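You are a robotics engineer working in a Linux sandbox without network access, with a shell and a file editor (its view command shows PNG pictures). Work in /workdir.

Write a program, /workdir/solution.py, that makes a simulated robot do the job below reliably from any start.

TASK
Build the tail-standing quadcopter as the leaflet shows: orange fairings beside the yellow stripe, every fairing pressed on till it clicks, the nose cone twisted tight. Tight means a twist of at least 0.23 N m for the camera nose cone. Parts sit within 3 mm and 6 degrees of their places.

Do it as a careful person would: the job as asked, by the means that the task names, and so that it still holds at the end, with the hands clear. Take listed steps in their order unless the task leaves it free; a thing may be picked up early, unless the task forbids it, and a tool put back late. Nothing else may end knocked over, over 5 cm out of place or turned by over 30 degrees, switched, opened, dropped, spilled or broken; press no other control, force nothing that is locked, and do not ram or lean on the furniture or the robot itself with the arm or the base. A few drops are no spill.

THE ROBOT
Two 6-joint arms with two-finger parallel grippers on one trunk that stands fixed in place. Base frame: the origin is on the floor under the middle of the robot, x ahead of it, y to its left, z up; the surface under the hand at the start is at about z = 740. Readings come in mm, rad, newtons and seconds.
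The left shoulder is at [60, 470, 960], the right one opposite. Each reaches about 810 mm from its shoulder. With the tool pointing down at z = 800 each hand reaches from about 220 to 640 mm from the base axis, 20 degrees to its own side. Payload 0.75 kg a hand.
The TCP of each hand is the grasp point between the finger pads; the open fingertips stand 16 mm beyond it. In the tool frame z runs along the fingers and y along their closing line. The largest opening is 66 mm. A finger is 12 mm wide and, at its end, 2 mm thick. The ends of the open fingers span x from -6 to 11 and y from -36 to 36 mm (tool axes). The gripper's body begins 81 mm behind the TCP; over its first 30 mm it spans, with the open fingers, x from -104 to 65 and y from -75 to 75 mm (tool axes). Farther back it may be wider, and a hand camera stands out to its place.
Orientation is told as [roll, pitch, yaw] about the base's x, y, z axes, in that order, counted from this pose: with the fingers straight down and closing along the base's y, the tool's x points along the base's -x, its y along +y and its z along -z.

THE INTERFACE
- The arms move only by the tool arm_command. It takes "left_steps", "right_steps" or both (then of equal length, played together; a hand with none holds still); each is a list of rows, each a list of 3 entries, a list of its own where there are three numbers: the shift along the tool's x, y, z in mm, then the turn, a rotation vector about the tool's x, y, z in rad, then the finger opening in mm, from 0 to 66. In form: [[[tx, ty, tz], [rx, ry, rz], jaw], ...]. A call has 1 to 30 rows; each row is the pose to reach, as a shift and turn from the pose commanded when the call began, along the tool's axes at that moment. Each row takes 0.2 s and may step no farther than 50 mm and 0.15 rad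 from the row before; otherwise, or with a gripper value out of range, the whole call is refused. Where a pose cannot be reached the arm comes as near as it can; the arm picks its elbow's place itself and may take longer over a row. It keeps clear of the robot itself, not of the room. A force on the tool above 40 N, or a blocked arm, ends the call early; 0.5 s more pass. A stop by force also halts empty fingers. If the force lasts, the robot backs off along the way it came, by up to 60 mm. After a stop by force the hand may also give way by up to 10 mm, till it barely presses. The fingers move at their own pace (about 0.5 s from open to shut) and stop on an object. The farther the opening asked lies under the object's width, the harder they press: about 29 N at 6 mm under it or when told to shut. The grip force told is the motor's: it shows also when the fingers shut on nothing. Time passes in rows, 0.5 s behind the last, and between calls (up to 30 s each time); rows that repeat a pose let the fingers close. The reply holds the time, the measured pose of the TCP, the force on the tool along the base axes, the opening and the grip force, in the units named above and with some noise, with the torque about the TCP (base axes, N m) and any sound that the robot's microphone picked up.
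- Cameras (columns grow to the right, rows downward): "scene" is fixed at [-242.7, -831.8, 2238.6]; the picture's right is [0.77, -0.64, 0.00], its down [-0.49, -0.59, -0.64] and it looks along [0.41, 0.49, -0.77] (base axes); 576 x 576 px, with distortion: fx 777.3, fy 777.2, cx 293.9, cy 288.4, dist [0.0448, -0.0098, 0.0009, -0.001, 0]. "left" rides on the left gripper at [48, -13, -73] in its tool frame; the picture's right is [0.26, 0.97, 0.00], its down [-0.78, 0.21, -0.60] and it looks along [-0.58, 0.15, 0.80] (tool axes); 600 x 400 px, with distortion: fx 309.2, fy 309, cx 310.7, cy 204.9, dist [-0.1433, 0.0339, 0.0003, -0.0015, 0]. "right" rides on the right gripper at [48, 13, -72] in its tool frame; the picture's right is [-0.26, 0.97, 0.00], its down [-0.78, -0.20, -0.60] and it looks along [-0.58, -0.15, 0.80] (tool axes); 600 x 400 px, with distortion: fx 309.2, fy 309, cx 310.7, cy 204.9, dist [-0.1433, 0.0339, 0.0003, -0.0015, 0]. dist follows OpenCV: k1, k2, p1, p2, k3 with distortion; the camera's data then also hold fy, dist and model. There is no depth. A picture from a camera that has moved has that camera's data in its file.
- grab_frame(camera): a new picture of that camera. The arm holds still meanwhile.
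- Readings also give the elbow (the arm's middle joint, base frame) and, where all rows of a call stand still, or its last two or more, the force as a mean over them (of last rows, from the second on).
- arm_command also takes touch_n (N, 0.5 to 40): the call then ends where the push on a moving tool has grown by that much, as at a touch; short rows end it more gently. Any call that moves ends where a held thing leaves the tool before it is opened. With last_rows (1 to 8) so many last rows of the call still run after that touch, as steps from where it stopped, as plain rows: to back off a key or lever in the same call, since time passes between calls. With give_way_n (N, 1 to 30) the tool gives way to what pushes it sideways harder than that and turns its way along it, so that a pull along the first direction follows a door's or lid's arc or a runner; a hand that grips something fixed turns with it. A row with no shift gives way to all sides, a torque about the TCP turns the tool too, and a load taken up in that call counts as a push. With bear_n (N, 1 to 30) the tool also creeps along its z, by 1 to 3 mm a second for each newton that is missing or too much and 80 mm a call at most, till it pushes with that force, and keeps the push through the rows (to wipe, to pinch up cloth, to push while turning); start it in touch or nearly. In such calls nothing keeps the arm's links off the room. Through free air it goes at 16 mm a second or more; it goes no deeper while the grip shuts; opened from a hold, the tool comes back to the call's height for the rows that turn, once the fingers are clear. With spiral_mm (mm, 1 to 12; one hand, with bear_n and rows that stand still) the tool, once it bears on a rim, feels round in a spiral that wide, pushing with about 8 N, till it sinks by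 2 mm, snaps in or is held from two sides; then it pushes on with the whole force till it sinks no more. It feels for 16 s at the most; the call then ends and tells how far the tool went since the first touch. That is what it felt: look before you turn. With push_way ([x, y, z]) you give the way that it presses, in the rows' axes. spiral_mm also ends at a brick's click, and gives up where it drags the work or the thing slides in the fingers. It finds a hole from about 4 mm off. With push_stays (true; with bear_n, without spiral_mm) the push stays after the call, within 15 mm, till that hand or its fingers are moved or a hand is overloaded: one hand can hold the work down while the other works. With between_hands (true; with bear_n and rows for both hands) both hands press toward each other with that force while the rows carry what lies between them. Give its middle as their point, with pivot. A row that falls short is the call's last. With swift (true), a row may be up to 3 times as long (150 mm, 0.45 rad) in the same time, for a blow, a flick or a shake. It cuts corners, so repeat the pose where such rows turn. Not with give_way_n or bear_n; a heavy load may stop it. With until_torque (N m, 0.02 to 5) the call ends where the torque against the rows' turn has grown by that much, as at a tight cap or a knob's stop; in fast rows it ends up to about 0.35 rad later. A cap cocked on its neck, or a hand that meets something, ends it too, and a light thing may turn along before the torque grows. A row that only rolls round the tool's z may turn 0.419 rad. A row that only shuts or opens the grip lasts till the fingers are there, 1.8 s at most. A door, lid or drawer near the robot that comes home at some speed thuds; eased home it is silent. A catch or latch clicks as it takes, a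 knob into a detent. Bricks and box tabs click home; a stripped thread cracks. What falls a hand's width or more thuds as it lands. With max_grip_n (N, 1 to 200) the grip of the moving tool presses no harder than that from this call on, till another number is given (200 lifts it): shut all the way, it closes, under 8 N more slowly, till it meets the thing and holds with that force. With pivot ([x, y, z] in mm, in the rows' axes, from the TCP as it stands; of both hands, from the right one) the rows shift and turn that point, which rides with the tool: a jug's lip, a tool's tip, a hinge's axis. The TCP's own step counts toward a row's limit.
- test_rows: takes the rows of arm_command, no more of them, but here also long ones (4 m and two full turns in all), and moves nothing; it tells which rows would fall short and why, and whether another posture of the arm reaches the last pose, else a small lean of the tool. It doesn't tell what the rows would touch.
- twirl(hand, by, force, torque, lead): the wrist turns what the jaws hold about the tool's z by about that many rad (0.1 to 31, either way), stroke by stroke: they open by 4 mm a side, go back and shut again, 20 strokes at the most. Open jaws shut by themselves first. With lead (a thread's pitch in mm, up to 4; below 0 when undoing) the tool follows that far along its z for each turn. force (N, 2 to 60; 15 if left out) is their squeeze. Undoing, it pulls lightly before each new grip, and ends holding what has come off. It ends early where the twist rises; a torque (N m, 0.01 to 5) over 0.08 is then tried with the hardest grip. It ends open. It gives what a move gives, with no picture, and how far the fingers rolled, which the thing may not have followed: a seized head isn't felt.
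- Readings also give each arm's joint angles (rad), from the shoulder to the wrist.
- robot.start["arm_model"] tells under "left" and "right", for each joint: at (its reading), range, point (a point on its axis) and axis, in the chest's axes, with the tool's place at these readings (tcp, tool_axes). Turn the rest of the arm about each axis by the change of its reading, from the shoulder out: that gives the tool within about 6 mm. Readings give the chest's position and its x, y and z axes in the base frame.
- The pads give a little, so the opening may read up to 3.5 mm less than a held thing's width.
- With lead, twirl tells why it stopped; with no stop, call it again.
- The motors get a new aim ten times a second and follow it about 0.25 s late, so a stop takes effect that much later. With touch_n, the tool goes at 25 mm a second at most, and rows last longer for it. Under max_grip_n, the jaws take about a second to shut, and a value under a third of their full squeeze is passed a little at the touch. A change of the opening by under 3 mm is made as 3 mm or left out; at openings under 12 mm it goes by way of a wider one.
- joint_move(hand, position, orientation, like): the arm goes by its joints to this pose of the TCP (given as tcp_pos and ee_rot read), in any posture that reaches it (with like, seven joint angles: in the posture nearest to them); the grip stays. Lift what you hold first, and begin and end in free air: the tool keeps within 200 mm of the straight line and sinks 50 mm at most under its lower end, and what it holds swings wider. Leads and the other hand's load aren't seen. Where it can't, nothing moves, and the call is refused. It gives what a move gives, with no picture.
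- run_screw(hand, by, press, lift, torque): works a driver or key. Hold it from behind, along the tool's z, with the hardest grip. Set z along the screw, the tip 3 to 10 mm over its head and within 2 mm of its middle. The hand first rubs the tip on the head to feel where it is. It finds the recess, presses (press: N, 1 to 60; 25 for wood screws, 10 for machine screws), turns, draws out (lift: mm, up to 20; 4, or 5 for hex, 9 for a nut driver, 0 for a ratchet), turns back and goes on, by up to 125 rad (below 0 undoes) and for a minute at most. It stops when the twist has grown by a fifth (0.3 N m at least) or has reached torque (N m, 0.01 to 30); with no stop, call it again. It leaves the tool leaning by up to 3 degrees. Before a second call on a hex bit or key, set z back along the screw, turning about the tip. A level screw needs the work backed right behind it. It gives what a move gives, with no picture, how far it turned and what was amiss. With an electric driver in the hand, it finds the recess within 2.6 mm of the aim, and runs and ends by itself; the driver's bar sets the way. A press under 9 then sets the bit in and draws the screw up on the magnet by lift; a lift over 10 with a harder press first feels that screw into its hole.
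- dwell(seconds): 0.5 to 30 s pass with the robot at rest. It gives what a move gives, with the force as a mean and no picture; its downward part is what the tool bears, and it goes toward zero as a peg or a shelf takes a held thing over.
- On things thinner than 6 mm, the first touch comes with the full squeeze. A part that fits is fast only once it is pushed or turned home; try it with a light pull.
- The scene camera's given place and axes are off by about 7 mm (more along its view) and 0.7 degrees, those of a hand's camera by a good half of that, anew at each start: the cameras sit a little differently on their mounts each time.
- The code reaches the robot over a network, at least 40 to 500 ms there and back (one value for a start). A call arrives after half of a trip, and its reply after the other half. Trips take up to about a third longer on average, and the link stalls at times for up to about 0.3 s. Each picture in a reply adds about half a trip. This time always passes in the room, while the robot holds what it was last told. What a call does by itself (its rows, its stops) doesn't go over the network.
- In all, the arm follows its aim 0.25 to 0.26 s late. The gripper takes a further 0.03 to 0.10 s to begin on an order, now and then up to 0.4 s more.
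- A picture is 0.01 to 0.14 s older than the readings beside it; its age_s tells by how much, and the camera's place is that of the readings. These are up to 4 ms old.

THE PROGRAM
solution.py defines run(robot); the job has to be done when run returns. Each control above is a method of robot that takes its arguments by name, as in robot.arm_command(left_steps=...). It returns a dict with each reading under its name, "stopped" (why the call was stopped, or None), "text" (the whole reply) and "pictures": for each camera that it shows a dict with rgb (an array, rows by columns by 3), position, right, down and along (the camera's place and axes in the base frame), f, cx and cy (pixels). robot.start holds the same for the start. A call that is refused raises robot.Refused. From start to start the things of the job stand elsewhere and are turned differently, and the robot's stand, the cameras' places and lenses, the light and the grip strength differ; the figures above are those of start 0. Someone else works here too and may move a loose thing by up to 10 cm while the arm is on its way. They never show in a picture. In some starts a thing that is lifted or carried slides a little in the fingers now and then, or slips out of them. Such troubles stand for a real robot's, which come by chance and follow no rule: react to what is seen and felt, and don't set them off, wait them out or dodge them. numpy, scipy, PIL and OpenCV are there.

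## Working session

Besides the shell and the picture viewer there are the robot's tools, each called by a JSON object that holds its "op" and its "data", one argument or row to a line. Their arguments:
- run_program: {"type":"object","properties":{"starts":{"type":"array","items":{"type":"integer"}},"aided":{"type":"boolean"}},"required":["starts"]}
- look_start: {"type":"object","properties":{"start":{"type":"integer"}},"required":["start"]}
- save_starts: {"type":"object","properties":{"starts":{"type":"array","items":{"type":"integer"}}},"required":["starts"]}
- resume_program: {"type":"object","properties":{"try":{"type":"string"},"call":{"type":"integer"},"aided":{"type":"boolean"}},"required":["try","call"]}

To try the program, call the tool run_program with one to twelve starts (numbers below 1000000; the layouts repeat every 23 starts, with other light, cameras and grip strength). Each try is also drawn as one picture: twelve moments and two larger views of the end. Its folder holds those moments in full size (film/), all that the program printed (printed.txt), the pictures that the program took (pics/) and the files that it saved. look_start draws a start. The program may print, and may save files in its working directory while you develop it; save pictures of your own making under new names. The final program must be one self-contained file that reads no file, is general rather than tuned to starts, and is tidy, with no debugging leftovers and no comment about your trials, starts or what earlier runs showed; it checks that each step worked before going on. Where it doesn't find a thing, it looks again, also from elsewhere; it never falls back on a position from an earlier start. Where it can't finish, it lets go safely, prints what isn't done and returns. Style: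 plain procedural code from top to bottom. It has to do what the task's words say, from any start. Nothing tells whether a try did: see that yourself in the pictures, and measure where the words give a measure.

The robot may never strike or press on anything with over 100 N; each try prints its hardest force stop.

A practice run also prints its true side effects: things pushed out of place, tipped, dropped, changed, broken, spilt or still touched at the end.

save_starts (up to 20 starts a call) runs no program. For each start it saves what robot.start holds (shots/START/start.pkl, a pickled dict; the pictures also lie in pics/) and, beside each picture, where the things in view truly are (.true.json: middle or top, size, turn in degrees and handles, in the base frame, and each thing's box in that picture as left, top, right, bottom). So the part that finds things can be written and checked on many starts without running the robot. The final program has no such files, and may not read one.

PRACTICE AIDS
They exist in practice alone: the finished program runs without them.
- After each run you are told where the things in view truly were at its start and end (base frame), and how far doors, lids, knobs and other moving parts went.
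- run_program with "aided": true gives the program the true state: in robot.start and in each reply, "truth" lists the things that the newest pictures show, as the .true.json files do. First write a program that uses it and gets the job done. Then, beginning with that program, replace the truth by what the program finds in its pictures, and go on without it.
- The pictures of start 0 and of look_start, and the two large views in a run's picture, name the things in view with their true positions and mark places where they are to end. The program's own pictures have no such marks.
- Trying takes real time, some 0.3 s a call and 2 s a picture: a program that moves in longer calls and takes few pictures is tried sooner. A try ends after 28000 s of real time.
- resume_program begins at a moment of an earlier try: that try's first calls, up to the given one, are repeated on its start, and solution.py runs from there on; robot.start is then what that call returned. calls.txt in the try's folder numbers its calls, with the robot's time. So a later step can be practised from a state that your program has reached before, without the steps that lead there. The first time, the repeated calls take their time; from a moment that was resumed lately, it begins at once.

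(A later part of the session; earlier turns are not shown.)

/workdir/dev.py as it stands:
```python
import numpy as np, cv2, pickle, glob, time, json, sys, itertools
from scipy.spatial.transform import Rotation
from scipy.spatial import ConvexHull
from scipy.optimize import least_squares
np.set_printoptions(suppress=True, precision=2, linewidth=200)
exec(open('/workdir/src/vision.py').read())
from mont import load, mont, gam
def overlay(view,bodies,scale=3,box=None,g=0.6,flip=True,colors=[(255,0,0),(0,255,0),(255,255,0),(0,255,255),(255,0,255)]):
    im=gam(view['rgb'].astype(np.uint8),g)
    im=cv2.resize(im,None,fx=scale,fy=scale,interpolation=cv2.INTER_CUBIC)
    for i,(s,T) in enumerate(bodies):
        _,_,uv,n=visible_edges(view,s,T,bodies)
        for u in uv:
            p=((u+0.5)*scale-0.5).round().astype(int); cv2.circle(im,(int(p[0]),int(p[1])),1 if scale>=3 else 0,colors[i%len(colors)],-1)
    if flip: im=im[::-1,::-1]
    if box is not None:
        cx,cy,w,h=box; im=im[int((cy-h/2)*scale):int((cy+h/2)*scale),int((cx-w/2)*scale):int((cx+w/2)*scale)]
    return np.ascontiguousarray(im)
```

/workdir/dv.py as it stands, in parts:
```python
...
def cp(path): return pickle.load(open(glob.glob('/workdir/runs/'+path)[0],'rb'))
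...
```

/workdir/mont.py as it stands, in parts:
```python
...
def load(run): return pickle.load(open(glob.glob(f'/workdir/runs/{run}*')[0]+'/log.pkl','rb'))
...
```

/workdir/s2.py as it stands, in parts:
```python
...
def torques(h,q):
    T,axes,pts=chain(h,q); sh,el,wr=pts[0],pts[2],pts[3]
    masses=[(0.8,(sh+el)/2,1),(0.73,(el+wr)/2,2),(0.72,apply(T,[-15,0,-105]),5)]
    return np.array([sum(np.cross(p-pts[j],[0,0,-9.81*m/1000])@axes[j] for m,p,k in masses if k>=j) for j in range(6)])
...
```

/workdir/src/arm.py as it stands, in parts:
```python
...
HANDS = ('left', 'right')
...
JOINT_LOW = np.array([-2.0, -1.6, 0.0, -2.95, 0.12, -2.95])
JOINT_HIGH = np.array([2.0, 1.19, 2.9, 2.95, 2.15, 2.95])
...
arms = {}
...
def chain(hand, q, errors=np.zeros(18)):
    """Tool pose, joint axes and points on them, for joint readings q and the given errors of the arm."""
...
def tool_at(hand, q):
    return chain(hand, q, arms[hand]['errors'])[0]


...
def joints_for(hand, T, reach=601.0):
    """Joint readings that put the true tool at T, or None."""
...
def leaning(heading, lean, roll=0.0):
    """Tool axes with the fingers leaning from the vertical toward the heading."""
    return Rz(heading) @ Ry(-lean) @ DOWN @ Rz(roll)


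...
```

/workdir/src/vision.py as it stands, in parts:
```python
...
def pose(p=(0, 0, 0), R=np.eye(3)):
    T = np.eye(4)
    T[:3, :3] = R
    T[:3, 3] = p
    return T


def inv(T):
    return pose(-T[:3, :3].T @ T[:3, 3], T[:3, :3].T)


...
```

```bash
cd /workdir && cat src/parts.py src/arm.py src/calib.py src/hand.py
```

```text
# ---------------------------------------------------------------- the parts, in mm

FUSELAGE_TOP, SHOULDER_RING, SLOT_FLOOR, SLOT_BACK = 137.0, 131.0, 67.0, 17.6
DIAGONALS = np.pi / 4 + np.arange(4) * np.pi / 2


def jig_shape():
    """The fuselage in its jig; the origin is on the table under its axis and the stripe faces -x."""
    shape = new_shape()
    add_arc(shape, 106.95, 6.1, step=4)
    add_lathe(shape, [(27.9, 66.2), (27.9, SHOULDER_RING)])
    add_lathe(shape, [(24.63, SHOULDER_RING), (24.63, FUSELAGE_TOP)])
    neck, head = 2.85, 5.89
    mouth, flank = np.sqrt(24.63 ** 2 - neck ** 2), np.sqrt(27.9 ** 2 - neck ** 2)
    half_slot = [(mouth, neck), (22.43, neck), (22.43, head), (SLOT_BACK, head)]
    for angle in DIAGONALS:
        T = pose(R=Rz(angle))
        add_lines(shape, [(x, y, FUSELAGE_TOP) for x, y in half_slot] + [(x, -y, FUSELAGE_TOP) for x, y in half_slot[::-1]], T, step=1.2)
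        add_lines(shape, [(14.05, -14.05, FUSELAGE_TOP), (14.05, 14.05, FUSELAGE_TOP)], T)
        for side in (-1, 1):
            add_box(shape, (84.23, 95.67), sorted((13.04 * side, 18.52 * side)), (6.1, 65.5), T, 2.5, foot=False)
            add_lines(shape, [(flank, neck * side, SHOULDER_RING), (flank, neck * side, SLOT_FLOOR)], T)
        for radius, z in ((24.63, FUSELAGE_TOP), (27.9, SHOULDER_RING)):
            add_arc(shape, radius, z, T, np.arcsin(neck / radius), np.pi / 2 - np.arcsin(neck / radius))
        add_arc(shape, 1.48, 8.1, pose(Rz(angle - np.pi / 4) @ [91.85, 0, 0]))
    add_lines(shape, [(-27.44, y, z) for y, z in ((-6.44, 71.1), (6.44, 71.1), (6.44, 126.6), (-6.44, 126.6))], closed=True)
    return shape


JIG = jig_shape()


def wing_shape():
    """The origin is under the back of the rail and x runs toward the ring."""
    shape = new_shape()
    head, neck, height = 5.58, 2.63, 64.0
    half_rail = [(10.63, neck), (4.26, neck), (4.26, head), (0, head)]
    add_lines(shape, [(x, y, height) for x, y in half_rail] + [(x, -y, height) for x, y in half_rail[::-1]], step=1.2)
    for x, y in itertools.product((0, 4.26), (-head, head)):
        add_lines(shape, [(x, y, 3), (x, y, height)])
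    add_lines(shape, [(0.9, 0.9 - head, 0), (0.9, head - 0.9, 0)], step=1.2)
    add_hull(shape, list(itertools.product((0, 4.26), (-head, head), (2, height))))
    add_hull(shape, list(itertools.product((4.26, 10.63), (-neck, neck), (0, height))))
    a = np.arange(128) * np.pi / 64
    up, across = np.cos(a), np.sin(a) * (1 - 0.06 * np.cos(a) + 0.46 * np.cos(a) ** 2)
    root = np.c_[10.63 + 0 * a, 6.41 * across, 32.2 * (1 + up)]
    tip = np.c_[53.82 + 0 * a, 6.0 * across, 17.3 * (1 + up)]
    add_loft(shape, root, tip)
    add_lines(shape, root[::2], closed=True, step=9)
    add_lines(shape, tip[::3], closed=True, step=9)
    T = pose((RING_PLACE, 0, 0))
    add_lathe(shape, [(17.48, 0), (17.48, RING_HEIGHT)], T)
    for radius, z in ((17.48, 0), (17.48, RING_HEIGHT), (11.77, RING_HEIGHT)):
        add_arc(shape, radius, z, T)
    return shape


RING_PLACE, RING_HEIGHT = 72.1, 11.9
WING = wing_shape()


# ---------------------------------------------------------------- the arms and their errors

HANDS = ('left', 'right')
DOWN = np.diag([-1.0, 1.0, -1.0])
UPPER_ARM, FOREARM, HAND_LENGTH, ELBOW_OFFSET = 305.85, 300.0, 199.75, 0.19595
JOINT_SIGNS = {'left': np.array([-1, 1, 1, -1, 1, -1]), 'right': np.ones(6)}
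JOINT_LOW = np.array([-2.0, -1.6, 0.0, -2.95, 0.12, -2.95])
JOINT_HIGH = np.array([2.0, 1.19, 2.9, 2.95, 2.15, 2.95])
# Per arm: offsets of the six joints, shift and turn of its base, shift and turn of its camera on the mount.
ARM_ERRORS = np.r_[0.025, 0.008, 0.008, 0.06, 0.03, 0.04, [5, 5, 2], [0.007] * 3, [3] * 3, [0.006] * 3]

world = {}
arms = {}


def other(hand):
    return HANDS[1 - HANDS.index(hand)]


def chain(hand, q, errors=np.zeros(18)):
    """Tool pose, joint axes and points on them, for joint readings q and the given errors of the arm."""
    q = q + errors[:6]
    shoulder = arms[hand]['shoulder'] + errors[6:9]
    base = turn(errors[9:12]) @ Rz(q[0])
    forearm = base @ Ry(q[1] + q[2])
    rolled = forearm @ Rz(q[3])
    R = rolled @ Ry(q[4]) @ Rz(q[5])
    elbow = shoulder + base @ Ry(q[1] + ELBOW_OFFSET)[:, 2] * UPPER_ARM
    wrist = elbow + forearm[:, 2] * FOREARM
    axes = np.array([base[:, 2], base[:, 1], base[:, 1], forearm[:, 2], rolled[:, 1], R[:, 2]])
    return pose(wrist + R[:, 2] * HAND_LENGTH, R), axes, np.array([shoulder, shoulder, elbow, wrist, wrist, wrist])


def turn_slopes(axes, points, place):
    """Nudges of a pose at place, one column for a unit turn about each axis."""
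    return np.vstack([np.cross(axes, place - points).T, axes.T])


def tool_at(hand, q):
    return chain(hand, q, arms[hand]['errors'])[0]


def tool_pose(hand):
    return tool_at(hand, arms[hand]['q'])


def camera_mount(hand):
    return nudged(arms[hand]['mount'], arms[hand]['errors'][12:])


def camera_slopes(hand, q, place):
    """Nudges of a pose at place that rides with the camera, one column for each error of the arm."""
    tool, axes, points = chain(hand, q, arms[hand]['errors'])
    eye = (tool @ camera_mount(hand))[:3, 3]
    shifts = np.eye(6)[:, :3]
    return np.hstack([turn_slopes(axes, points, place), shifts, turn_slopes(np.eye(3), points[0], place),
                      shifts @ tool[:3, :3], turn_slopes(tool[:3, :3].T, eye, place)])


def joints_for(hand, T, reach=601.0):
    """Joint readings that put the true tool at T, or None."""
    errors = arms[hand]['errors']
    T = inv(pose(arms[hand]['shoulder'] + errors[6:9], turn(errors[9:12]))) @ T
    wrist = T[:3, 3] - HAND_LENGTH * T[:3, 2]
    span = np.linalg.norm(wrist)
    if not 200 < span < reach:
        return None
    bend = np.arccos((span ** 2 - UPPER_ARM ** 2 - FOREARM ** 2) / (2 * UPPER_ARM * FOREARM))
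    rise = np.arctan2(np.hypot(*wrist[:2]), wrist[2]) - np.arctan2(FOREARM * np.sin(bend), UPPER_ARM + FOREARM * np.cos(bend))
    base = np.arctan2(wrist[1], wrist[0])
    M = (Rz(base) @ Ry(rise + bend)).T @ T[:3, :3]
    q = np.array([base, rise - ELBOW_OFFSET, bend + ELBOW_OFFSET, np.arctan2(M[1, 2], M[0, 2]),
                  np.arccos(np.clip(M[2, 2], -1, 1)), np.arctan2(M[2, 1], -M[2, 0])]) - errors[:6]
    return q if np.all((q > JOINT_LOW) & (q < JOINT_HIGH)) else None


def leaning(heading, lean, roll=0.0):
    """Tool axes with the fingers leaning from the vertical toward the heading."""
    return Rz(heading) @ Ry(-lean) @ DOWN @ Rz(roll)


def read_pose(hand, reply):
    return pose(reply[hand + '_tcp_pos'], Rotation.from_euler('xyz', reply[hand + '_ee_rot']).as_matrix() @ DOWN)


def take_readings(reply):
    """Keep the reply; the coarse joint readings are sharpened by the finer reading of the tool's pose."""
    world['reply'] = reply
    scale = np.repeat([1 / 0.12, 1 / 0.001], 3)
    for hand in HANDS:
        q = np.delete(reply[hand + '_joint angles'], 2) * JOINT_SIGNS[hand]
        T, axes, points = chain(hand, q)
        J = turn_slopes(axes, points, T[:3, 3]) * scale[:, None]
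        arms[hand]['q'] = q + np.linalg.solve(J.T @ J + np.eye(6) / 0.0015 ** 2, J.T @ (gap(read_pose(hand, reply), T) * scale))
        arms[hand]['width'] = reply[hand + '_gripper_width']
    return reply


def begin(robot):
    start = robot.start
    world.clear()
    world.update(robot=robot, sightings=[], things=[])
    for hand in HANDS:
        arms[hand] = dict(shoulder=np.round(np.add(start['chest position'], start['arm_model'][hand]['point'][1])),
                          mount=inv(read_pose(hand, start)) @ make_view(start['pictures'][hand])['told'],
                          errors=np.zeros(18), spread=np.diag(ARM_ERRORS ** 2), jaw=66.0, held=None, adrift=False,
                          friction=np.array([[-4, -18, -8, 0, 0, 0], [4, 6, 9, 0, 0, 0]]) / 1000)
    take_readings(start)
    for hand in HANDS:
        arms[hand]['aim'] = arms[hand]['q'].copy()


# ---------------------------------------------------------------- moving

def rows_between(hand, first, last, pace):
    """Joint vectors from first to last, so close that each makes a row."""
    for count in itertools.count(1):
        path = [first + (last - first) * k / count for k in range(count + 1)]
        poses = [chain(hand, q)[0] for q in path]
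        steps = np.array([gap(b, a) for a, b in zip(poses, poses[1:])])
        longest = max(np.linalg.norm(steps[:, :3], axis=1).max() / pace, np.linalg.norm(steps[:, 3:], axis=1).max() / 0.14)
        if longest <= 1 and np.abs(last - first).max() / count < 0.2:
            return path[1:]


def play(hand, aims, pace=45.0, hold=0, **options):
    """Lead the arm's aim through these joint vectors. Tells whether all rows ran."""
    arm = arms[hand]
    path = [q for a, b in zip([arm['aim']] + list(aims), aims) for q in rows_between(hand, a, b, pace)]
    path += path[-1:] * hold
    for first in range(0, len(path), 24):
        part = path[first:first + 24]
        back = inv(chain(hand, arm['aim'])[0])
        steps = [back @ chain(hand, q)[0] for q in part]
        rows = [[S[:3, 3].tolist(), turn_of(S[:3, :3]).tolist(), float(arm['jaw'])] for S in steps]
        reply = take_readings(world['robot'].arm_command(**{hand + '_steps': rows}, **options))
        arm['aim'] = part[-1]
        if reply['stopped'] or 'approached as far as' in reply['text']:
            arm.update(aim=arm['q'].copy(), adrift=True)
            return False
    return True


def jump(hand, q):
    """Go by the joints, which also makes the arm's aim known again after a call that ended early."""
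    T = chain(hand, q)[0]
    take_readings(world['robot'].joint_move(hand=hand, position=T[:3, 3].tolist(),
                                            orientation=Rotation.from_matrix(T[:3, :3] @ DOWN).as_euler('xyz').tolist(),
                                            like=np.insert(q * JOINT_SIGNS[hand], 2, 0).tolist()))
    arms[hand].update(aim=q.copy(), adrift=False)


def lead_for(hand, q, start):
    """How far the aim must lie beyond q for joints that come from start to rest there."""
    low, high = arms[hand]['friction']
    return np.where(q - start > 0.0004, high, np.where(q - start < -0.0004, low, (low + high) / 2))


def drive(hand, path, pace=45.0, hold=1, learn=True, **options):
    """Follow joint vectors with the aim leading by the joints' friction, which is learnt on the way."""
    arm = arms[hand]
    starts = [arm['q']] + list(path[:-1])
    done = play(hand, [q + lead_for(hand, q, start) for q, start in zip(path, starts)], pace, hold, **options)
    if done and learn:
        for j in range(3):
            way = path[-1][j] - starts[-1][j]
            if abs(way) > 0.0004:
                side = int(way > 0)
                seen = np.clip(arm['aim'][j] - arm['q'][j], -0.05, 0.03)
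                arm['friction'][side, j] += (seen - arm['friction'][side, j]) * (0.8 if abs(way) < 0.05 else 0.5)
    return done


def straight(hand, first, last, step=12.0):
    """Joint vectors along the straight way between two tool poses, or None where part of it is out of reach."""
    way = gap(last, first)
    count = int(max(np.linalg.norm(way[:3]) / step, np.linalg.norm(way[3:]) / 0.1)) + 1
    path = [joints_for(hand, nudged(first, way * k / count), 604.0) for k in range(1, count + 1)]
    return None if any(q is None for q in path) else path


def glide(hand, goal, pace=12.0, **options):
    path = straight(hand, tool_pose(hand), goal, pace)
    return path is not None and drive(hand, path, 45.0, **options)


def settle(hand, goal, point=(0, 0, 0), tolerance=0.6, tries=6):
    """Bring a point of the tool to where it lies at the goal, to within the tolerance in mm if that can be had."""
    for _ in range(tries):
        if np.linalg.norm(apply(tool_pose(hand), point) - apply(goal, point)) < tolerance:
            return True
        glide(hand, goal)
    return False


def set_jaw(hand, opening, rows=3, **options):
    arms[hand]['jaw'] = opening
    return play(hand, [arms[hand]['aim']], hold=rows - 1, **options)


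# ---------------------------------------------------------------- looking, and learning the arms' errors

def look(camera):
    """A new picture. A hand camera is put where the known errors of its arm say that it is."""
    view = make_view(world['robot'].grab_frame(camera=camera)['pictures'][camera])
    view['camera'] = camera
    if camera in HANDS:
        view['q'] = arms[camera]['q'].copy()
        view['T'] = tool_pose(camera) @ camera_mount(camera)
        view['free'] = finger_free(camera, view)
    return view


def jig_spread(hand, q):
    """Covariance of the jig's pose as this arm's camera will find it."""
    J = sighting_slopes(hand, q)
    return J @ world['spread'] @ J.T + spread_of(0.4, 0.003)


def sighting_slopes(hand, q):
    J = np.zeros((6, 40))
    J[:, 18 * HANDS.index(hand):][:, :18] = camera_slopes(hand, q, world['jig'][:3, 3])
    J[:, 36:] = -np.eye(6)[:, [0, 1, 2, 5]]
    return J


def calibrate():
    """Fit the errors of both arms and the jig's place to all sightings of the jig."""
    prior = np.diag(1 / np.r_[ARM_ERRORS, ARM_ERRORS, 30, 30, 3, 0.2] ** 2)
    for _ in range(3):
        x = np.r_[arms['left']['errors'], arms['right']['errors'], gap(world['jig'], world['first_jig'])[[0, 1, 2, 5]]]
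        known, pull = prior.copy(), -prior @ x
        for hand, q, seen, weight in world['sightings']:
            misfit = gap(tool_at(hand, q) @ camera_mount(hand) @ seen, world['jig'])
            J = sighting_slopes(hand, q)
            trust = weight / (1 + misfit @ weight @ misfit / 60) if len(world['sightings']) > 10 else weight
            known += J.T @ trust @ J
            pull -= J.T @ trust @ misfit
        world['spread'] = np.linalg.inv(known)
        x = x + world['spread'] @ pull
        arms['left']['errors'], arms['right']['errors'] = x[:18], x[18:36]
        world['jig'] = nudged(world['first_jig'], np.r_[x[36:39], 0, 0, x[39]])


def likely_poses(view, shape, T, spread, count):
    """Poses drawn from the spread around T and slid across the picture to where the edges fit best."""
    _, points, _, normals = visible_edges(view, shape, T, [(shape, T)])
    pick = np.linspace(0, len(points) - 1, min(len(points), 200)).astype(int)
    points, normals = points[pick], normals[pick]
    middle = apply(T, points.mean(0))
    depth = apply(inv(view['T']), middle)[2]
    steps = np.arange(-10, 11, 2.5)
    shifts = np.stack(np.meshgrid(steps, steps), -1).reshape(-1, 1, 2)
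    trials = []
    for step in np.random.default_rng(len(world['sightings'])).multivariate_normal(np.zeros(6), spread, count):
        score = edge_score(view, pixels_of(view, apply(nudged(T, step), points)) + shifts, normals, 2.5)
        step[:3] += view['T'][:3, :2] @ shifts[score.argmax(), 0] * depth / view['lens']['f']
        trials.append((score.max(), nudged(T, step)))
    return [T for _, T in sorted(trials, key=lambda trial: -trial[0])[:5]]


def sight_jig(view, others=()):
    """Find the jig in a hand camera's picture and learn from it. Tells whether it was seen well."""
    hand, jig = view['camera'], world['jig']
    spread = jig_spread(hand, view['q'])
    doubt = np.sqrt(np.trace(spread[:3, :3]))
    starts = [jig] + (likely_poses(view, JIG, jig, 1.5 * spread, int(min(150 * doubt, 4000))) if doubt > 3 else [])
    fit = max((match([view], JIG, T, 4 * spread, others, (6, 5, 4, 3, 2, 1.5), jig) for T in starts), key=lambda fit: fit['count'])
    if fit['share'] < 0.55 or fit['count'] < 150:
        return False
    top = np.eye(6)
    top[:3, 3:] = np.cross([0, 0, 110], np.eye(3)).T
    noise = 6 * np.linalg.inv(fit['known'] + np.linalg.inv(spread_of(20, 0.2))) + top @ spread_of(0.2, 0.0008) @ top.T
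    world['sightings'].append((hand, view['q'], inv(view['T']) @ fit['T'], np.linalg.inv(noise)))
    seen = inv(view['T']) @ fit['T']
    calibrate()
    view['T'] = world['jig'] @ inv(seen)
    return True


def viewpoint(hand, target, heading, dip, distance, roll=0.0):
    """Tool pose from which the hand's camera looks at the target along the heading, dipping by this angle."""
    axes = Rz(heading) @ Ry(np.pi / 2 + dip) @ Rz(np.pi / 2 + roll)
    camera = pose(target - distance * axes[:, 2], axes @ Rx(-0.2))
    return camera @ inv(camera_mount(hand))


# ---------------------------------------------------------------- the gripper's shape

def finger_shape(side):
    """One finger in tool axes, with the inner face of its tip at y = 0."""
    shape = new_shape()
    sections = ((-1.2, 7.8, 0, 2.4, 16.7), (-13.8, 14.8, 3.3, 16.5, -17), (-20.8, 19, 5.4, 23.5, -35), (-27, 22, 7.5, 26.5, -50))
    blade = [(x, y, z) for x0, x1, y0, y1, z in sections for x in (x0, x1) for y in (y0, y1)]
    knuckle = [(18.3 + 9.6 * np.cos(a), y, -49.7 + 9.6 * np.sin(a)) for a in np.arange(12) * np.pi / 6 for y in (7, 26.5)]
    root = list(itertools.product((-18, 21), (7, 27), (-80, -50)))
    for corners in (blade, knuckle, root):
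        add_hull(shape, np.array(corners) * [1, side, 1])
    return shape


FINGERS = {side: finger_shape(side) for side in (-1, 1)}


def fingers_of(hand):
    return [(FINGERS[side], tool_pose(hand) @ pose((0, side * arms[hand]['width'] / 2, 0))) for side in (-1, 1)]


def finger_free(hand, view):
    """The part of a hand camera's picture that its own fingers leave free."""
    covered = np.zeros(view['free'].shape, np.uint8)
    for shape, T in fingers_of(hand):
        for _, _, _, corners in shape['hulls'][:2]:
            share = np.linspace(0, 1, 7)[:, None, None, None]
            X = apply(inv(view['T']) @ T, (corners * share + corners[:, None] * (1 - share)).reshape(-1, 3))
            X = X[X[:, 2] > 0.45 * np.hypot(X[:, 0], X[:, 1])]
            if len(X) > 2:
                cv2.fillConvexPoly(covered, cv2.convexHull(project(view['lens'], X).astype(np.int32)), 1)
    doubt = np.sqrt(np.diag(world['spread'])[18 * HANDS.index(hand):][12:15].max())
    return cv2.distanceTransform(1 - covered, cv2.DIST_L2, 3) > 3 + 7 * doubt


def palm_shape():
    """The rail that carries the fingers, the wrist and the two camera housings."""
    shape = new_shape()
    for box in (((-18, 26), (-76, 76), (-106, -73)), ((-38, 22), (-24, 24), (-235, -85)),
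                ((-118, -38), (-30, 28), (-142, -90)), ((20, 68), (-28, 28), (-97, -70))):
        add_hull(shape, list(itertools.product(*box)))
    return shape


PALM = palm_shape()
FINGER_BALLS = np.array([(x, y, z, r) for xs, y, z, r in (
    ((1, 5.5), 1.5, 14.5, 2.2), ((-1, 3, 7), 3, 9, 3.2), ((-3, 2, 7), 5, 2, 4.5), ((-5, 1, 7), 7.3, -7, 5.8),
    ((-7, 0.5, 8), 10, -17, 7.5), ((-10, 0, 9), 13, -30, 9.5), ((-16, 0, 17), 17, -47, 11.5), ((-8, 11), 17, -65, 14)) for x in xs])
PALM_BALLS = np.array([(4, y, -90, 25) for y in range(-57, 58, 19)] + [(52, y, -82, 16) for y in (-13, 13)] + [(35, 0, -86, 14)]
                      + [(-83, y, -115, 32) for y in (-8, 8)] + [(-45, 0, -118, 22), (-8, 0, -125, 34), (-5, 0, -160, 38), (0, 0, -200, 42)])


def gripper_of(hand):
    return fingers_of(hand) + [(PALM, tool_pose(hand))]


def balls_of(hand, q, width):
    """Spheres (x, y, z, radius) that cover the gripper, the forearm and what the hand holds."""
    tool, _, points = chain(hand, q, arms[hand]['errors'])
    finger = FINGER_BALLS + [0, width / 2, 0, 0]
    balls = np.vstack([finger, finger * [1, -1, 1, 1], PALM_BALLS])
    balls[:, :3] = apply(tool, balls[:, :3])
    share = np.linspace(0.15, 1, 6)[:, None]
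    forearm = np.c_[points[3] + share * (points[2] - points[3]), np.full(6, 42)]
    return np.vstack([balls, forearm])


def clearance(balls, bodies, enough=60.0):
    """The least gap between the spheres and the bodies' hulls, or enough."""
    least = enough
    for shape, T in bodies:
        local = apply(inv(T), balls[:, :3])
        for planes, middle, radius, _ in shape['hulls']:
            near = np.linalg.norm(local - middle, axis=1) - balls[:, 3] - radius < least
            if near.any():
                least = min(least, ((local[near] @ planes[:, :3].T + planes[:, 3]).max(1) - balls[near, 3]).min())
    return least
```

```bash
cd /workdir && cat src/dbg.py src/e8.py src/e9.py src/e11.py dv.py s2.py m2.py mont.py
```

```text
import pickle, time, copy, os, sys
np.set_printoptions(suppress=True, precision=2, linewidth=200)
LOG = dict(calls=[], pics=[])
def slim(r): return {k: v for k, v in r.items() if k not in ('pictures', 'arm_model')}
class Spy:
    def __init__(s, robot, n0=0):
        s.r = robot; s.start = robot.start; s.Refused = robot.Refused; s.n = n0; s.truth = robot.start.get('truth')
    def __getattr__(s, name):
        f = getattr(s.r, name)
        def call(**kw):
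            s.n += 1
            r = f(**kw)
            if r.get('truth'): s.truth = r['truth']
            e = dict(n=s.n, name=name, kw={k: v for k, v in kw.items() if 'steps' not in k}, r=slim(r), tag=LOG.get('tag', ''),
                     aim={h: arms[h]['aim'].copy() for h in arms if 'aim' in arms[h]})
            LOG['calls'].append(e)
            if name == 'grab_frame':
                c = kw['camera']
                LOG['pics'].append(dict(n=s.n, tag=LOG.get('tag', ''), cam=c, r=r, state=slim(world['reply']), snap=snapshot(True)))
            else:
                ex = [l for l in r['text'].split('\n') if not l.startswith(('left_', 'right_', 'chest', 'clock', 'stop')) and 'joints allow' not in l]
                if ex or r['stopped']: print('  !!', s.n, (r['stopped'] or '')[:110], ' | '.join(ex)[:220])
            return r
        return call
def snapshot(light=False):
    return copy.deepcopy(({k: v for k, v in world.items() if k not in ('robot', 'reply') and not (light and k in ('sightings', 'scene'))}, arms))
def checkpoint(name):
    pickle.dump((world['robot'].n, snapshot()), open(f'cp_{name}.pkl', 'wb')); print('CP', name, world['robot'].n)
def restore(robot, path):
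    import glob
    n, (w, a) = pickle.load(open(glob.glob('/workdir/runs/' + path)[0], 'rb'))
    world.clear(); world.update(w); arms.update(a); world['robot'] = Spy(robot, n)
    if 'left_tcp_pos' in robot.start: take_readings(robot.start)
    else: take_readings(world['robot'].dwell(seconds=0.5))
def dump():
    pickle.dump(LOG['pics'], open('log.pkl', 'wb')); pickle.dump(LOG['calls'], open('calls.pkl', 'wb'))
def tag(t): LOG['tag'] = t
def truth(name):
    t = world['robot'].truth
    t = t['things'] if isinstance(t, dict) and 'things' in t else t
    return [x for x in t if x['name'] == name]
D = np.radians
def guarded(f):
    def run(robot):
        try: f(robot)
        except Exception:
            import traceback; print(traceback.format_exc()[-1200:])
        dump()
    return run
MASKS = pickle.load(open('/workdir/masks0.pkl', 'rb'))
def finger_free(hand, view):
    return cv2.erode(MASKS[hand].astype(np.uint8), np.ones((13, 13))) > 0

def park(hand):
    s = 1 if hand == 'left' else -1
    q = joints_for(hand, pose([300, 430 * s, 1030], leaning(-0.2 * s, 0.2)))
    drive(hand, [q])

def learn_arm(hand, count=8):
    jig = world['jig'][:3, 3]; way = jig - arms[hand]['shoulder']; h0 = np.arctan2(way[1], way[0])
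    for k in range(count):
        best = None
        for dh, dip, dist, roll in itertools.product((-0.8, -0.4, 0, 0.4, 0.8), (0.45, 0.7, 0.95), (190, 240), (-1.2, -0.6, 0, 0.6, 1.2)):
            if k == 0 and (dist < 200 or roll != 0 or dh != 0 or dip != 0.7): continue
            T = viewpoint(hand, jig + [0, 0, 100], h0 + dh, dip, dist, roll)
            q = joints_for(hand, T, 595)
            if q is None or T[2, 3] < jig[2] + 175: continue
            gain = np.linalg.slogdet(jig_spread(hand, q))[1]
            if best is None or gain > best[0]: best = (gain, q)
        drive(hand, [best[1]])
        t0 = time.time(); v = look(hand); t1 = time.time(); T0 = v['T'].copy(); ok = sight_jig(v); d = gap(v['T'] , T0)
        print(hand, k, ok, d[:3], np.degrees(d[3:]), '%.1f %.1f' % (t1 - t0, time.time() - t1))

@guarded
def run(robot):
    begin(Spy(robot))
    f = truth('striped fuselage')[0]['centre']
    world['jig'] = pose([f[0] + 8, f[1] - 9, 740]); world['first_jig'] = world['jig'].copy()
    world['spread'] = np.diag(np.r_[ARM_ERRORS, ARM_ERRORS, 15, 15, 3, 0.05] ** 2)
    tag('cal')
    park('right'); learn_arm('left'); park('left'); learn_arm('right'); park('right')
    print(world['jig'][:3, 3], [np.degrees(arms[h]['errors'][:6]) for h in HANDS], np.sqrt(np.diag(world['spread']))[12:15])
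    checkpoint('cal')
    if f[1] < -50: return
    # show the left gripper to the right camera
    tag('grip')
    P = np.array([430., 120, 1000])
    for jaw, ln, roll in [(66, 0.5, 0), (66, 0.5, 0.8), (66, 0.5, 1.57), (66, 0.5, 2.4), (66, 0.5, -0.8), (66, 0.5, -1.57), (66, 0.5, -2.4), (14, 0.5, -1.57), (14, 0.5, 0), (14, 0.5, 1.57)]:
        arms['left']['jaw'] = jaw
        drive('left', [joints_for('left', pose(P, leaning(-0.75, ln, roll)))], hold=3)
        q = joints_for('right', viewpoint('right', P + [-10, 10, 30], 0.8, 0.15, 230))
        if np.abs(q - arms['right']['q']).max() > 0.02: drive('right', [q])
        look('right')
    park('right')
    tag('press')
    for ln, roll in [(0.6, 0), (0.0, 0.8)]:
        P = np.array([380., 150, 800]); R = leaning(-0.78, ln, roll); arms['left']['jaw'] = 0
        drive('left', [joints_for('left', pose(P + [0, 0, 100], R))], hold=3)
        glide('left', pose(P, R))
        for z in (770, 762, 758, 754, 750, 746, 742, 738, 730, 722, 714, 722, 730, 738, 746, 754, 770):
            drive('left', [joints_for('left', pose([P[0], P[1], z], R))], learn=False, hold=2)
            r = world['reply']; print(z, apply(tool_pose('left'), [0, 0, 16]), np.array(r['left_wrist_force']), (1000 * (arms['left']['aim'] - arms['left']['q'])).round(0))
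        glide('left', pose(P + [0, 0, 100], R))
def park(hand):
    s = 1 if hand == 'left' else -1
    drive(hand, [joints_for(hand, pose([300, 430 * s, 1030], leaning(-0.2 * s, 0.2)))])
TIP = np.array([3.3, 0, 13])
def grasp_pose(point, heading, lean, roll=0):
    R = leaning(heading, lean, roll); return pose(np.array(point) - R @ TIP, R)
def up(T, d): return nudged(T, np.array([0, 0, d, 0, 0, 0.]))
def in_hand(hand, views, shape, G, spread):
    vs = []
    for v, tool in views:
        u = dict(v); u['T'] = inv(tool) @ v['T']; vs.append(u)
    occ = [(s, inv(tool_pose(hand)) @ T) for s, T in gripper_of(hand)]
    return match(vs, shape, G, spread, occ, (9, 7, 5, 4, 3, 2, 1.5))
def status(h, G=None, goal=None):
    r = world['reply']; s = 'F %s w %.1f g %.0f lag %s' % (np.array(r[h + '_wrist_force']), r[h + '_gripper_width'], r[h + '_grasp_force'], (1000 * (arms[h]['aim'] - arms[h]['q'])).round(0))
    if G is not None:
        d = gap(inv(goal) @ tool_pose(h) @ G, pose()); s = '%s %s ' % (d[:3].round(1), np.degrees(d[3:]).round(1)) + s
    print(s)

@guarded
def run(robot):
    restore(robot, '008_start0/cp_cal.pkl')
    h = 'left'; off = world['jig'][:3, 3] - [525, 0, 740]
    W = pose(np.array([564, 131, 740]) + off, Rz(D(19))) @ pose([-45, 0, 0])
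    tag('wing')
    drive(h, [joints_for(h, viewpoint(h, apply(W, [35, 0, 30]), -0.4, 0.8, 210))])
    v = look(h); m = match([v], WING, W, np.diag([4, 4, .3, .002, .002, .05]) ** 2, reaches=(8, 6, 5, 4, 3, 2)); print(gap(m['T'], W), m['share']); W = m['T']
    lean = D(40); Gt = grasp_pose([24, 0, 26], 0, lean); T = W @ Gt; G = inv(Gt)
    arms[h]['jaw'] = 36
    drive(h, [joints_for(h, up(T, 70))]); glide(h, T); settle(h, T, TIP, 0.7); status(h, G, W)
    look(h); set_jaw(h, 0, 5); status(h, G, W); look(h)
    G = inv(tool_pose(h)) @ W
    glide(h, up(T, 60)); status(h); look(h)
    slot = world['jig'] @ pose(R=Rz(DIAGONALS[3])) @ pose([SLOT_BACK + 0.28, 0, FUSELAGE_TOP])
    glide(h, up(T, 175))
    glide(h, up(slot @ inv(G), 30)); glide(h, up(slot @ inv(G), 15))
    tag('held'); views = [(look(h), tool_pose(h))]
    for hd, dip in [(0.4, 0.5), (1.2, 0.5), (0.8, 0.3)]:
        drive('right', [joints_for('right', viewpoint('right', apply(slot, [20, 0, 20]), hd, dip, 210))]); views.append((look('right'), tool_pose(h)))
    for sub in ([0], [1], [2], [3], [0, 3], [0, 1, 2, 3]):
        m = in_hand(h, [views[i] for i in sub], WING, G, spread_of(2, 0.04)); d = gap(inv(G) @ m['T'], pose()); print(sub, d[:3], np.degrees(d[3:]), '%.2f %d' % (m['share'], m['count']))
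    G = m['T']; arms[h]['G'] = G; world['slot'] = slot
    take_readings(world['robot'].dwell(seconds=0.5))
    checkpoint('hover')
    tag('ins'); tip = apply(G, [2, 0, 0])
    for z in (6, 3, 3, 3, 3):
        glide(h, up(slot @ inv(G), z)); status(h, G, slot)
    look('right')
    for z in (-3, -6, -12, -20):
        glide(h, up(slot @ inv(G), z), learn=False); status(h, G, slot); look('right')
    look(h)
    set_jaw(h, 30, 4); look('right'); print(truth('wing'))
def up(T, d): return nudged(T, np.array([0, 0, d, 0, 0, 0.]))
@guarded
def run(robot):
    begin(Spy(robot)); rng = np.random.default_rng(1); out = []
    for h in HANDS:
        s = 1 if h == 'left' else -1
        jump(h, joints_for(h, pose([330, 430 * s, 1030], leaning(-0.2 * s, 0.2))))
    for h in HANDS:
        s = 1 if h == 'left' else -1
        for k in range(9):
            while True:
                az = -s * rng.uniform(0.1, 0.9); r = rng.uniform(380, 700)
                T = pose(arms[h]['shoulder'] + [r * np.cos(az), r * np.sin(az), rng.uniform(0, 40)], leaning(az + rng.uniform(-0.5, 0.5), rng.uniform(0.1, 1.0), rng.uniform(-0.6, 0.6)))
                q = joints_for(h, T, 594)
                if q is not None and q[4] > 0.3 and T[0, 3] < 620: break
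            play(h, [q])
            for i in range(5):
                way = rng.choice([-1, 1], 6); a = q - way * np.array([.025, .05, .04, .04, .04, .04]); pace = rng.choice([45, 6])
                play(h, [a], hold=2); q0 = arms[h]['q'].copy(); play(h, [q], pace=pace, hold=1); out.append((h, q, way, arms[h]['q'].copy(), q0, pace))
        jump(h, joints_for(h, pose([330, 430 * s, 1030], leaning(-0.2 * s, 0.2))))
    pickle.dump(out, open('fr.pkl', 'wb'))
    h = 'right'; out = []
    for P, R in [([400, 20, 800], leaning(0.96, 0.6)), ([330, -20, 800], leaning(0.96, 0.2, 0.8))]:
        P = np.array(P, float); arms[h]['jaw'] = 0
        drive(h, [joints_for(h, pose(P + [0, 0, 150], R))], hold=3); glide(h, pose(P, R))
        for z in (770, 762, 754, 746, 738, 730, 722, 714, 722, 730, 738, 746, 754, 770):
            play(h, [joints_for(h, pose([P[0], P[1], z], R))], hold=2); r = world['reply']
            out.append((arms[h]['aim'].copy(), arms[h]['q'].copy(), r[h + '_wrist_force'], r[h + '_moment']))
        glide(h, pose(P + [0, 0, 150], R))
    pickle.dump(out, open('pr.pkl', 'wb'))
# offline access to the program's modules
import os,sys,glob
os.chdir('/workdir')
for f in ['head','vision','parts','arm','calib']+[x for x in ['hand','find','plan','task'] if os.path.exists(f'src/{x}.py')]+['dbg']: exec(compile(open(f'/workdir/src/{f}.py').read(),f+'.py','exec'))
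from mont import load, mont, gam
def use(e):
    w,a=copy.deepcopy(e['snap']); world.clear(); world.update(w); world.setdefault('sightings',[]); arms.update(a); world['reply']=e['state']
def view_of(e,cal=None):
    use(e)
    if cal:
        for h in HANDS: arms[h]['errors']=cal[1][1][h]['errors']
        world['jig']=cal[1][0]['jig']
    c=e['cam']; v=make_view(e['r']['pictures'][c]); v['camera']=c
    if c in HANDS:
        v['q']=arms[c]['q'].copy(); v['T']=tool_pose(c)@camera_mount(c)
        if 'finger_free' in globals(): v['free']=finger_free(c,v)
    return v
def cp(path): return pickle.load(open(glob.glob('/workdir/runs/'+path)[0],'rb'))
def calls(run): return pickle.load(open(glob.glob(f'/workdir/runs/{run}*')[0]+'/calls.pkl','rb'))
def overlay(view,bodies,scale=2,box=None,g=0.6,colors=[(255,0,0),(0,255,0),(255,255,0),(0,255,255),(255,0,255)],hide=(),free=False):
    im=gam(view['rgb'].astype(np.uint8),g)
    if free: im=np.where(view['free'][...,None],im,(im*np.array([1,0.8,0.5])).astype(np.uint8))
    im=cv2.resize(im,None,fx=scale,fy=scale,interpolation=cv2.INTER_CUBIC)
    for i,(s,T) in enumerate(bodies):
        _,_,uv,n=visible_edges(view,s,T,list(bodies)+list(hide))
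        for u in uv:
            p=((u+0.5)*scale-0.5).round().astype(int); cv2.circle(im,(int(p[0]),int(p[1])),1 if scale>=3 else 0,colors[i%len(colors)],-1)
    if box is not None:
        c,w,h=box; c=pixels_of(view,np.array(c,float)) if len(c)==3 else c
        x0=int(np.clip(c[0]-w/2,0,view['rgb'].shape[1]-w)*scale); y0=int(np.clip(c[1]-h/2,0,view['rgb'].shape[0]-h)*scale); im=im[y0:y0+int(h*scale),x0:x0+int(w*scale)]
    if view.get('camera')!='scene': im=im[::-1,::-1]
    return np.ascontiguousarray(im)
def rectify(v,T,ur,vr,s=4,g=0.5,grid=10):
    # plane = T's x (columns) and y (rows)
    U,V=np.meshgrid(np.arange(ur[0],ur[1],1/s),np.arange(vr[0],vr[1],1/s)); P=np.stack([U,V,0*U],-1)
    im=gam(np.clip(sample(v['rgb'],pixels_of(v,apply(T,P))),0,255).astype(np.uint8),g)
    for u in range(int(np.ceil(ur[0]/grid)*grid),int(ur[1]),grid):
        for w in range(int(np.ceil(vr[0]/grid)*grid),int(vr[1]),grid): cv2.circle(im,(int((u-ur[0])*s),int((w-vr[0])*s)),2 if u==0 or w==0 else 1,(255,0,0),-1)
        if u%(2*grid)==0: cv2.putText(im,str(u),(int((u-ur[0])*s)-10,12),0,0.4,(0,0,255),1)
    for w in range(int(np.ceil(vr[0]/grid/2)*grid*2),int(vr[1]),2*grid): cv2.putText(im,str(w),(2,int((w-vr[0])*s)+4),0,0.4,(0,0,255),1)
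    return im
def plot(panels,cols,out='v/a.png',W=420,H=330):
    ims=[]
    for title,series in panels:
        im=np.full((H,W,3),255,np.uint8); X=np.concatenate([s[0] for s in series]); Y=np.concatenate([s[1] for s in series])
        x0,x1,y0,y1=X.min(),X.max(),Y.min(),Y.max(); f=lambda x,y:(int(30+(x-x0)/(x1-x0+1e-9)*(W-40)),int(H-20-(y-y0)/(y1-y0+1e-9)*(H-40)))
        cv2.line(im,f(x0,0),f(x1,0),(200,200,200)); cv2.line(im,f(0,y0),f(0,y1),(200,200,200))
        for s,c in zip(series,[(220,0,0),(0,150,0),(0,0,230),(0,0,0),(230,140,0),(160,0,160)]*3):
            for x,y in zip(s[0],s[1]): cv2.circle(im,f(x,y),2,c,-1)
            if len(s)>2: cv2.polylines(im,[np.array([f(x,y) for x,y in zip(s[0],s[1])])],False,c)
        cv2.putText(im,f'{title} x[{x0:.1f},{x1:.1f}] y[{y0:.1f},{y1:.1f}]',(5,14),0,0.45,(0,0,0),1); ims.append(im)
    mont(ims,out,cols)
from dv import *
use(load('008')[0])
for h in HANDS: arms[h]['errors']=np.zeros(18)
def torques(h,q):
    T,axes,pts=chain(h,q); sh,el,wr=pts[0],pts[2],pts[3]
    masses=[(0.8,(sh+el)/2,1),(0.73,(el+wr)/2,2),(0.72,apply(T,[-15,0,-105]),5)]
    return np.array([sum(np.cross(p-pts[j],[0,0,-9.81*m/1000])@axes[j] for m,p,k in masses if k>=j) for j in range(6)])
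if __name__=='__main__':
    P=[]; S=[[] for j in range(6)]
    for st in (0,10):
        F=pickle.load(open(f'runs/011_start{st}/fr.pkl','rb'))
        for h in HANDS:
            E=[f for f in F if f[0]==h]; tau=np.array([torques(h,f[1]) for f in E]); lag=np.array([f[1]-f[3] for f in E])*1000; way=np.array([f[2] for f in E]); pace=np.array([f[5] for f in E])
            for j in range(6):
                S[j].append((tau[:,j] if j else np.array([f[1][1] for f in E]),lag[:,j]))
                A=np.c_[np.ones(len(E)),tau[:,j],way[:,j],way[:,j]*np.abs(tau[:,j]),way[:,j]*(pace>10)]; x=np.linalg.lstsq(A,lag[:,j],rcond=1e-3)[0]; print(st,h,j,x,'rms %.2f'%(lag[:,j]-A@x).std())
    plot([(f'j{j} lag vs tau',S[j]) for j in range(6)],3,W=500,H=400)
    for st in (0,):
        for aim,q,F,M in pickle.load(open(f'runs/011_start{st}/pr.pkl','rb')):
            T,axes,pts=chain('right',q); J=turn_slopes(axes,pts,T[:3,3]); tau=J.T@np.r_[np.array(F)/1000,M]
            print(apply(T,[3,0,16]).round(1),np.array(F),np.array(M),'lag',((aim-q)*1000).round(0),'tau',tau.round(1))
from w1 import *
from fitdims import fitdims
def bullet(R,h,H,e,n=14):
    t=np.linspace(0,np.pi/2,n); return [(R,0)]+[(max(R*np.cos(a)**e,0.01),h+(H-h)*np.sin(a)) for a in t[:-1]]+[(0.01,H)]
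def fairing(p):
    s=new_shape(); add_lathe(s,bullet(p['R'],p['h'],p['H'],p['ae'])); add_arc(s,p['R'],0); return s
def cone(p):
    s=new_shape(); add_lathe(s,bullet(p['R'],p['h'],p['H'],p['ae'])); add_arc(s,p['R'],0)
    T=pose((-p['lx'],0,p['lz']),Ry(-p['at'])); add_arc(s,p['lr'],0,T); add_arc(s,p['li'],0,T); add_lathe(s,[(p['lr'],-4),(p['lr'],0)],T); return s
def battery(p):
    s=new_shape(); w=p['w']/2; add_box(s,(-w,w),(-w,w),(0,p['H'])); add_lines(s,[(-w,-w,p['b']),(w,-w,p['b']),(w,w,p['b']),(-w,w,p['b'])],closed=True); return s
def motor(p):
    s=new_shape(); add_lathe(s,[(p['R'],0),(p['R'],p['h']-p['c']),(p['R']-p['c'],p['h'])]); add_lathe(s,[(p['r'],p['h']),(p['r'],p['H']-p['c2']),(p['r']-p['c2'],p['H'])])
    add_arc(s,p['R'],0); add_arc(s,p['R'],p['h']-p['c']); add_arc(s,p['r'],p['h']); add_arc(s,p['r'],p['H']-p['c2']); return s
def go(build,P,items,free,box):
    V=[]
    for g,(c,yaw,ks) in enumerate(items):
        B=pose(np.array(c)+OFF,Rz(D(yaw))); vs=[cal_view(L[k]) for k in ks]
        m=match(vs,build(P),B,np.diag([2,2,0.3,.002,.002,.05])**2,reaches=(6,5,4,3,2))
        for v in vs: v['B']=m['T']; v['grp']=g; v['gsd']=[3,3,0.2,0.002,0.002,0.1]
        V+=vs
    fitdims(V,build,P,free,[(4,1),(3,1),(3,1),(2,1),(2,1),(1.5,1),(1.5,1),(1.5,1)])
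    return [overlay(v,[(build(P),v['B'])],3,(apply(v['B'],[0,0,box]),150,170),g=0.7) for v in V]
if __name__=='__main__':
    ims=[]
    P=dict(R=17.5,h=20,H=42,ae=1.0); ims+=go(fairing,P,[((546,-271,740),0,[26,27,25]),((551,-174,740),0,[25]),((612,-233,740),0,[26,27])],list(P),20)[:3]
    P=dict(R=28,h=34,H=76,ae=1.0,lx=21,lz=63,at=1.0,lr=7,li=5); ims+=go(cone,P,[((686,-299,740),13,[28,29,26,27])],list(P),40)[:3]
    P=dict(w=27.6,H=74,b=6); ims+=go(battery,P,[((682,-196,740),-67,[30,26,29])],list(P),37)[:2]
    P=dict(R=14,h=5,c=0.8,r=6.7,H=18,c2=0.8); ims+=go(motor,P,[((385,-260,778),0,[22,23,24,25]),((418,-218,778),0,[22,25]),((352,-303,778),0,[22,23,25])],['R','h','r','H'],8)[:4]
    mont(ims,'v/a.png',4)
import sys, pickle, numpy as np, cv2, glob
# usage: mont.py rundir out cols scale idx...
def load(run): return pickle.load(open(glob.glob(f'/workdir/runs/{run}*')[0]+'/log.pkl','rb'))
def mont(ims,out,cols,scale=1):
    ims=[cv2.resize(i,None,fx=scale,fy=scale,interpolation=cv2.INTER_CUBIC if scale>1 else cv2.INTER_AREA) if scale!=1 else i for i in ims]
    H=max(i.shape[0] for i in ims); W=max(i.shape[1] for i in ims)
    rows=(len(ims)+cols-1)//cols
    M=np.zeros((rows*H,cols*W,3),np.uint8)
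    for k,i in enumerate(ims): M[k//cols*H:k//cols*H+i.shape[0],k%cols*W:k%cols*W+i.shape[1]]=i
    cv2.imwrite(out,M[...,::-1])
def gam(i,g=0.6): return (255*(i/255.)**g).astype(np.uint8)
if __name__=='__main__':
    L=load(sys.argv[1]); g=float(sys.argv[4]); idx=[int(a) for a in sys.argv[5:]] or range(len(L))
    ims=[]
    for k in idx:
        i=gam(L[k]['r']['pictures'][L[k]['cam']]['rgb'],g)
        if L[k]['cam']!='scene': i=i[::-1,::-1]
        i=i.copy(); cv2.putText(i,f"{k} {L[k]['tag']}",(5,15),0,0.5,(255,255,0),1); ims.append(i)
    mont(ims,'/workdir/v/a.png',int(sys.argv[2]),float(sys.argv[3]))
```

View /workdir/start0/pics/000_scene.png

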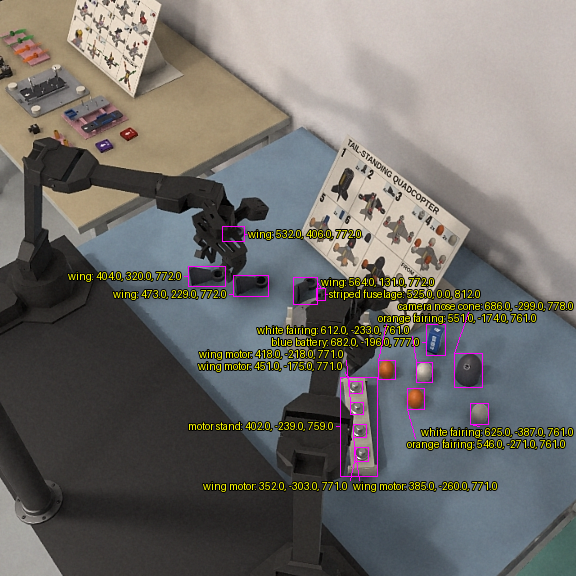

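```bash
cd /workdir && cat k5.py k6.py && cat > s4.py <<'EOF'
from s2 import *
cal=cp('008_start0/cp_cal.pkl')[1][1]
JOINT_LOW[:]=-9; JOINT_HIGH[:]=9
F=pickle.load(open('runs/011_start0/fr.pkl','rb'))
for h in HANDS:
    s=1 if h=='left' else -1
    arms[h]['errors']=np.zeros(18)
    q0=joints_for(h, pose([330, 430 * s, 1030], leaning(-0.2 * s, 0.2)))
    E=[f for f in F if f[0]==h]
    print(h,np.degrees(cal[h]['errors'][:6]))
    for hyp in (0,1):
        arms[h]['errors']=cal[h]['errors']*hyp
        C=tool_at(h,q0)@inv(chain(h,q0)[0])
        aims=np.array([joints_for(h,C@chain(h,f[1])[0],606) for f in E])
        tau=np.array([torques(h,f[1]) for f in E]); lag=(aims-np.array([f[3] for f in E]))*1000; way=np.array([f[2] for f in E]); pace=np.array([f[5] for f in E])
        for j in range(6):
            A=np.c_[np.ones(len(E)),tau[:,j],way[:,j],way[:,j]*np.abs(tau[:,j]),way[:,j]*(pace>10)]; x=np.linalg.lstsq(A,lag[:,j],rcond=1e-3)[0]; print(hyp,h,j,x,'rms %.2f'%(lag[:,j]-A@x).std())
EOF
python3 s4.py
```

```text
from t6 import *
from t1 import jig
from calib import finger_masks, calib
P=pickle.load(open('jig.pkl','rb'))[0]; D=pickle.load(open('k1.pkl','rb'))
V=[]; K=[]
for st in (0,3,10):
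    L=load(f'006_start{st}'); M=finger_masks([[e for e in L if e['tag']=='jig']])
    for i,e in enumerate(L):
        if (st,i) in D and D[st,i]['share']>0.68 and D[st,i]['count']>450 and (e['tag']=='jig' or i in (22,54)):
            v=make_view(e['r']['pictures'][e['cam']]); v['free']=M[e['cam']]; v['B']=D[st,i]['B']; v['T']=D[st,i]['cam']; v['told']=v['T'].copy(); del v['rgb']; V.append(v); K.append((st,i))
    del L
print(len(V))
P['ch']=0.0
free=[k for k in P if k not in ('zt','px1','zb','ch')]
calib(V,jig,P,free,[(2,1),(1.5,1),(1.5,1),(1.2,1),(1.2,1)])
for k,v in zip(K,V): D[k]['cam']=v['T']
pickle.dump(D,open('k5.pkl','wb')); pickle.dump(P,open('jig2.pkl','wb'))
from k2 import *
import k2
k2.D.update(pickle.load(open('k5.pkl','rb')))
SD['base']=[5]*3+[0.02]*3
for sc in (0.985,0.99,0.995,1.0,1.005,1.01,1.015):
    tot=[]
    for st,h,E in sets():
        E2=[]
        for e in E:
            e=dict(e); top=e['B'][:3,3]+[0,0,137]; e['cam']=pose(top+(e['cam'][:3,3]-top)*sc,e['cam'][:3,:3]); E2.append(e)
        x,r,c=fit(E2,['off','mount','base']); tot.append(c)
    print(sc,np.array(tot),sum(tot))
left [-0.22  0.17 -0.13  0.04 -1.08  3.32]
0 left 0 [ 0.21 -0.    4.71  0.   -1.22] rms 1.68
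0 left 1 [-0.12 -3.01  3.83  1.49 -0.88] rms 2.07
0 left 2 [ 36.1  -14.09  34.2   -8.27  -1.24] rms 3.37
0 left 3 [  1.08 -13.52   0.27   4.39   2.4 ] rms 4.68
0 left 4 [-1.92  1.1   1.95 -1.4   0.53] rms 3.76
0 left 5 [  -0.5  -105.36    6.18  -55.16   -0.57] rms 5.05
1 left 0 [-17.62  -0.     5.27   0.    -2.58] rms 8.19
1 left 1 [ 3.3  -6.36  5.93  1.13  0.76] rms 7.14
1 left 2 [ 79.82 -21.69  93.89 -25.09  -6.3 ] rms 16.35
1 left 3 [   0.76 -122.11    0.3   -28.69   13.2 ] rms 28.69
1 left 4 [ 13.73 -32.87   3.94  -0.74  -8.36] rms 17.23
1 left 5 [ -17.68 -350.28    6.75  174.52  -10.56] rms 36.31
right [ 0.09  0.2   0.14 -0.72 -0.75  0.26]
0 right 0 [ 0.09  0.    4.4   0.   -0.67] rms 2.15
0 right 1 [-1.25 -2.86  2.51  1.79 -0.65] rms 2.35
0 right 2 [14.59 -7.76  2.85  1.23  0.36] rms 3.92
0 right 3 [-0.78 -9.06  1.5   4.24  0.69] rms 3.38
0 right 4 [ 0.42 -3.71  4.78 -8.8   0.22] rms 3.36
0 right 5 [ 1.63 43.6   5.4  70.49 -2.09] rms 3.68
1 right 0 [-4.92  0.    4.08  0.   -0.15] rms 3.15
1 right 1 [ 7.89 -3.97  2.12  1.9  -0.86] rms 2.57
1 right 2 [-0.61 -3.71  6.67  0.25  0.95] rms 5.02
1 right 3 [ -4.22 -47.25   1.93  -8.44   1.82] rms 7.23
1 right 4 [ 11.55 -20.9    4.81  -7.1   -0.56] rms 3.81
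1 right 5 [  -0.04 -332.93    4.43   59.72   -0.96] rms 5.75
```

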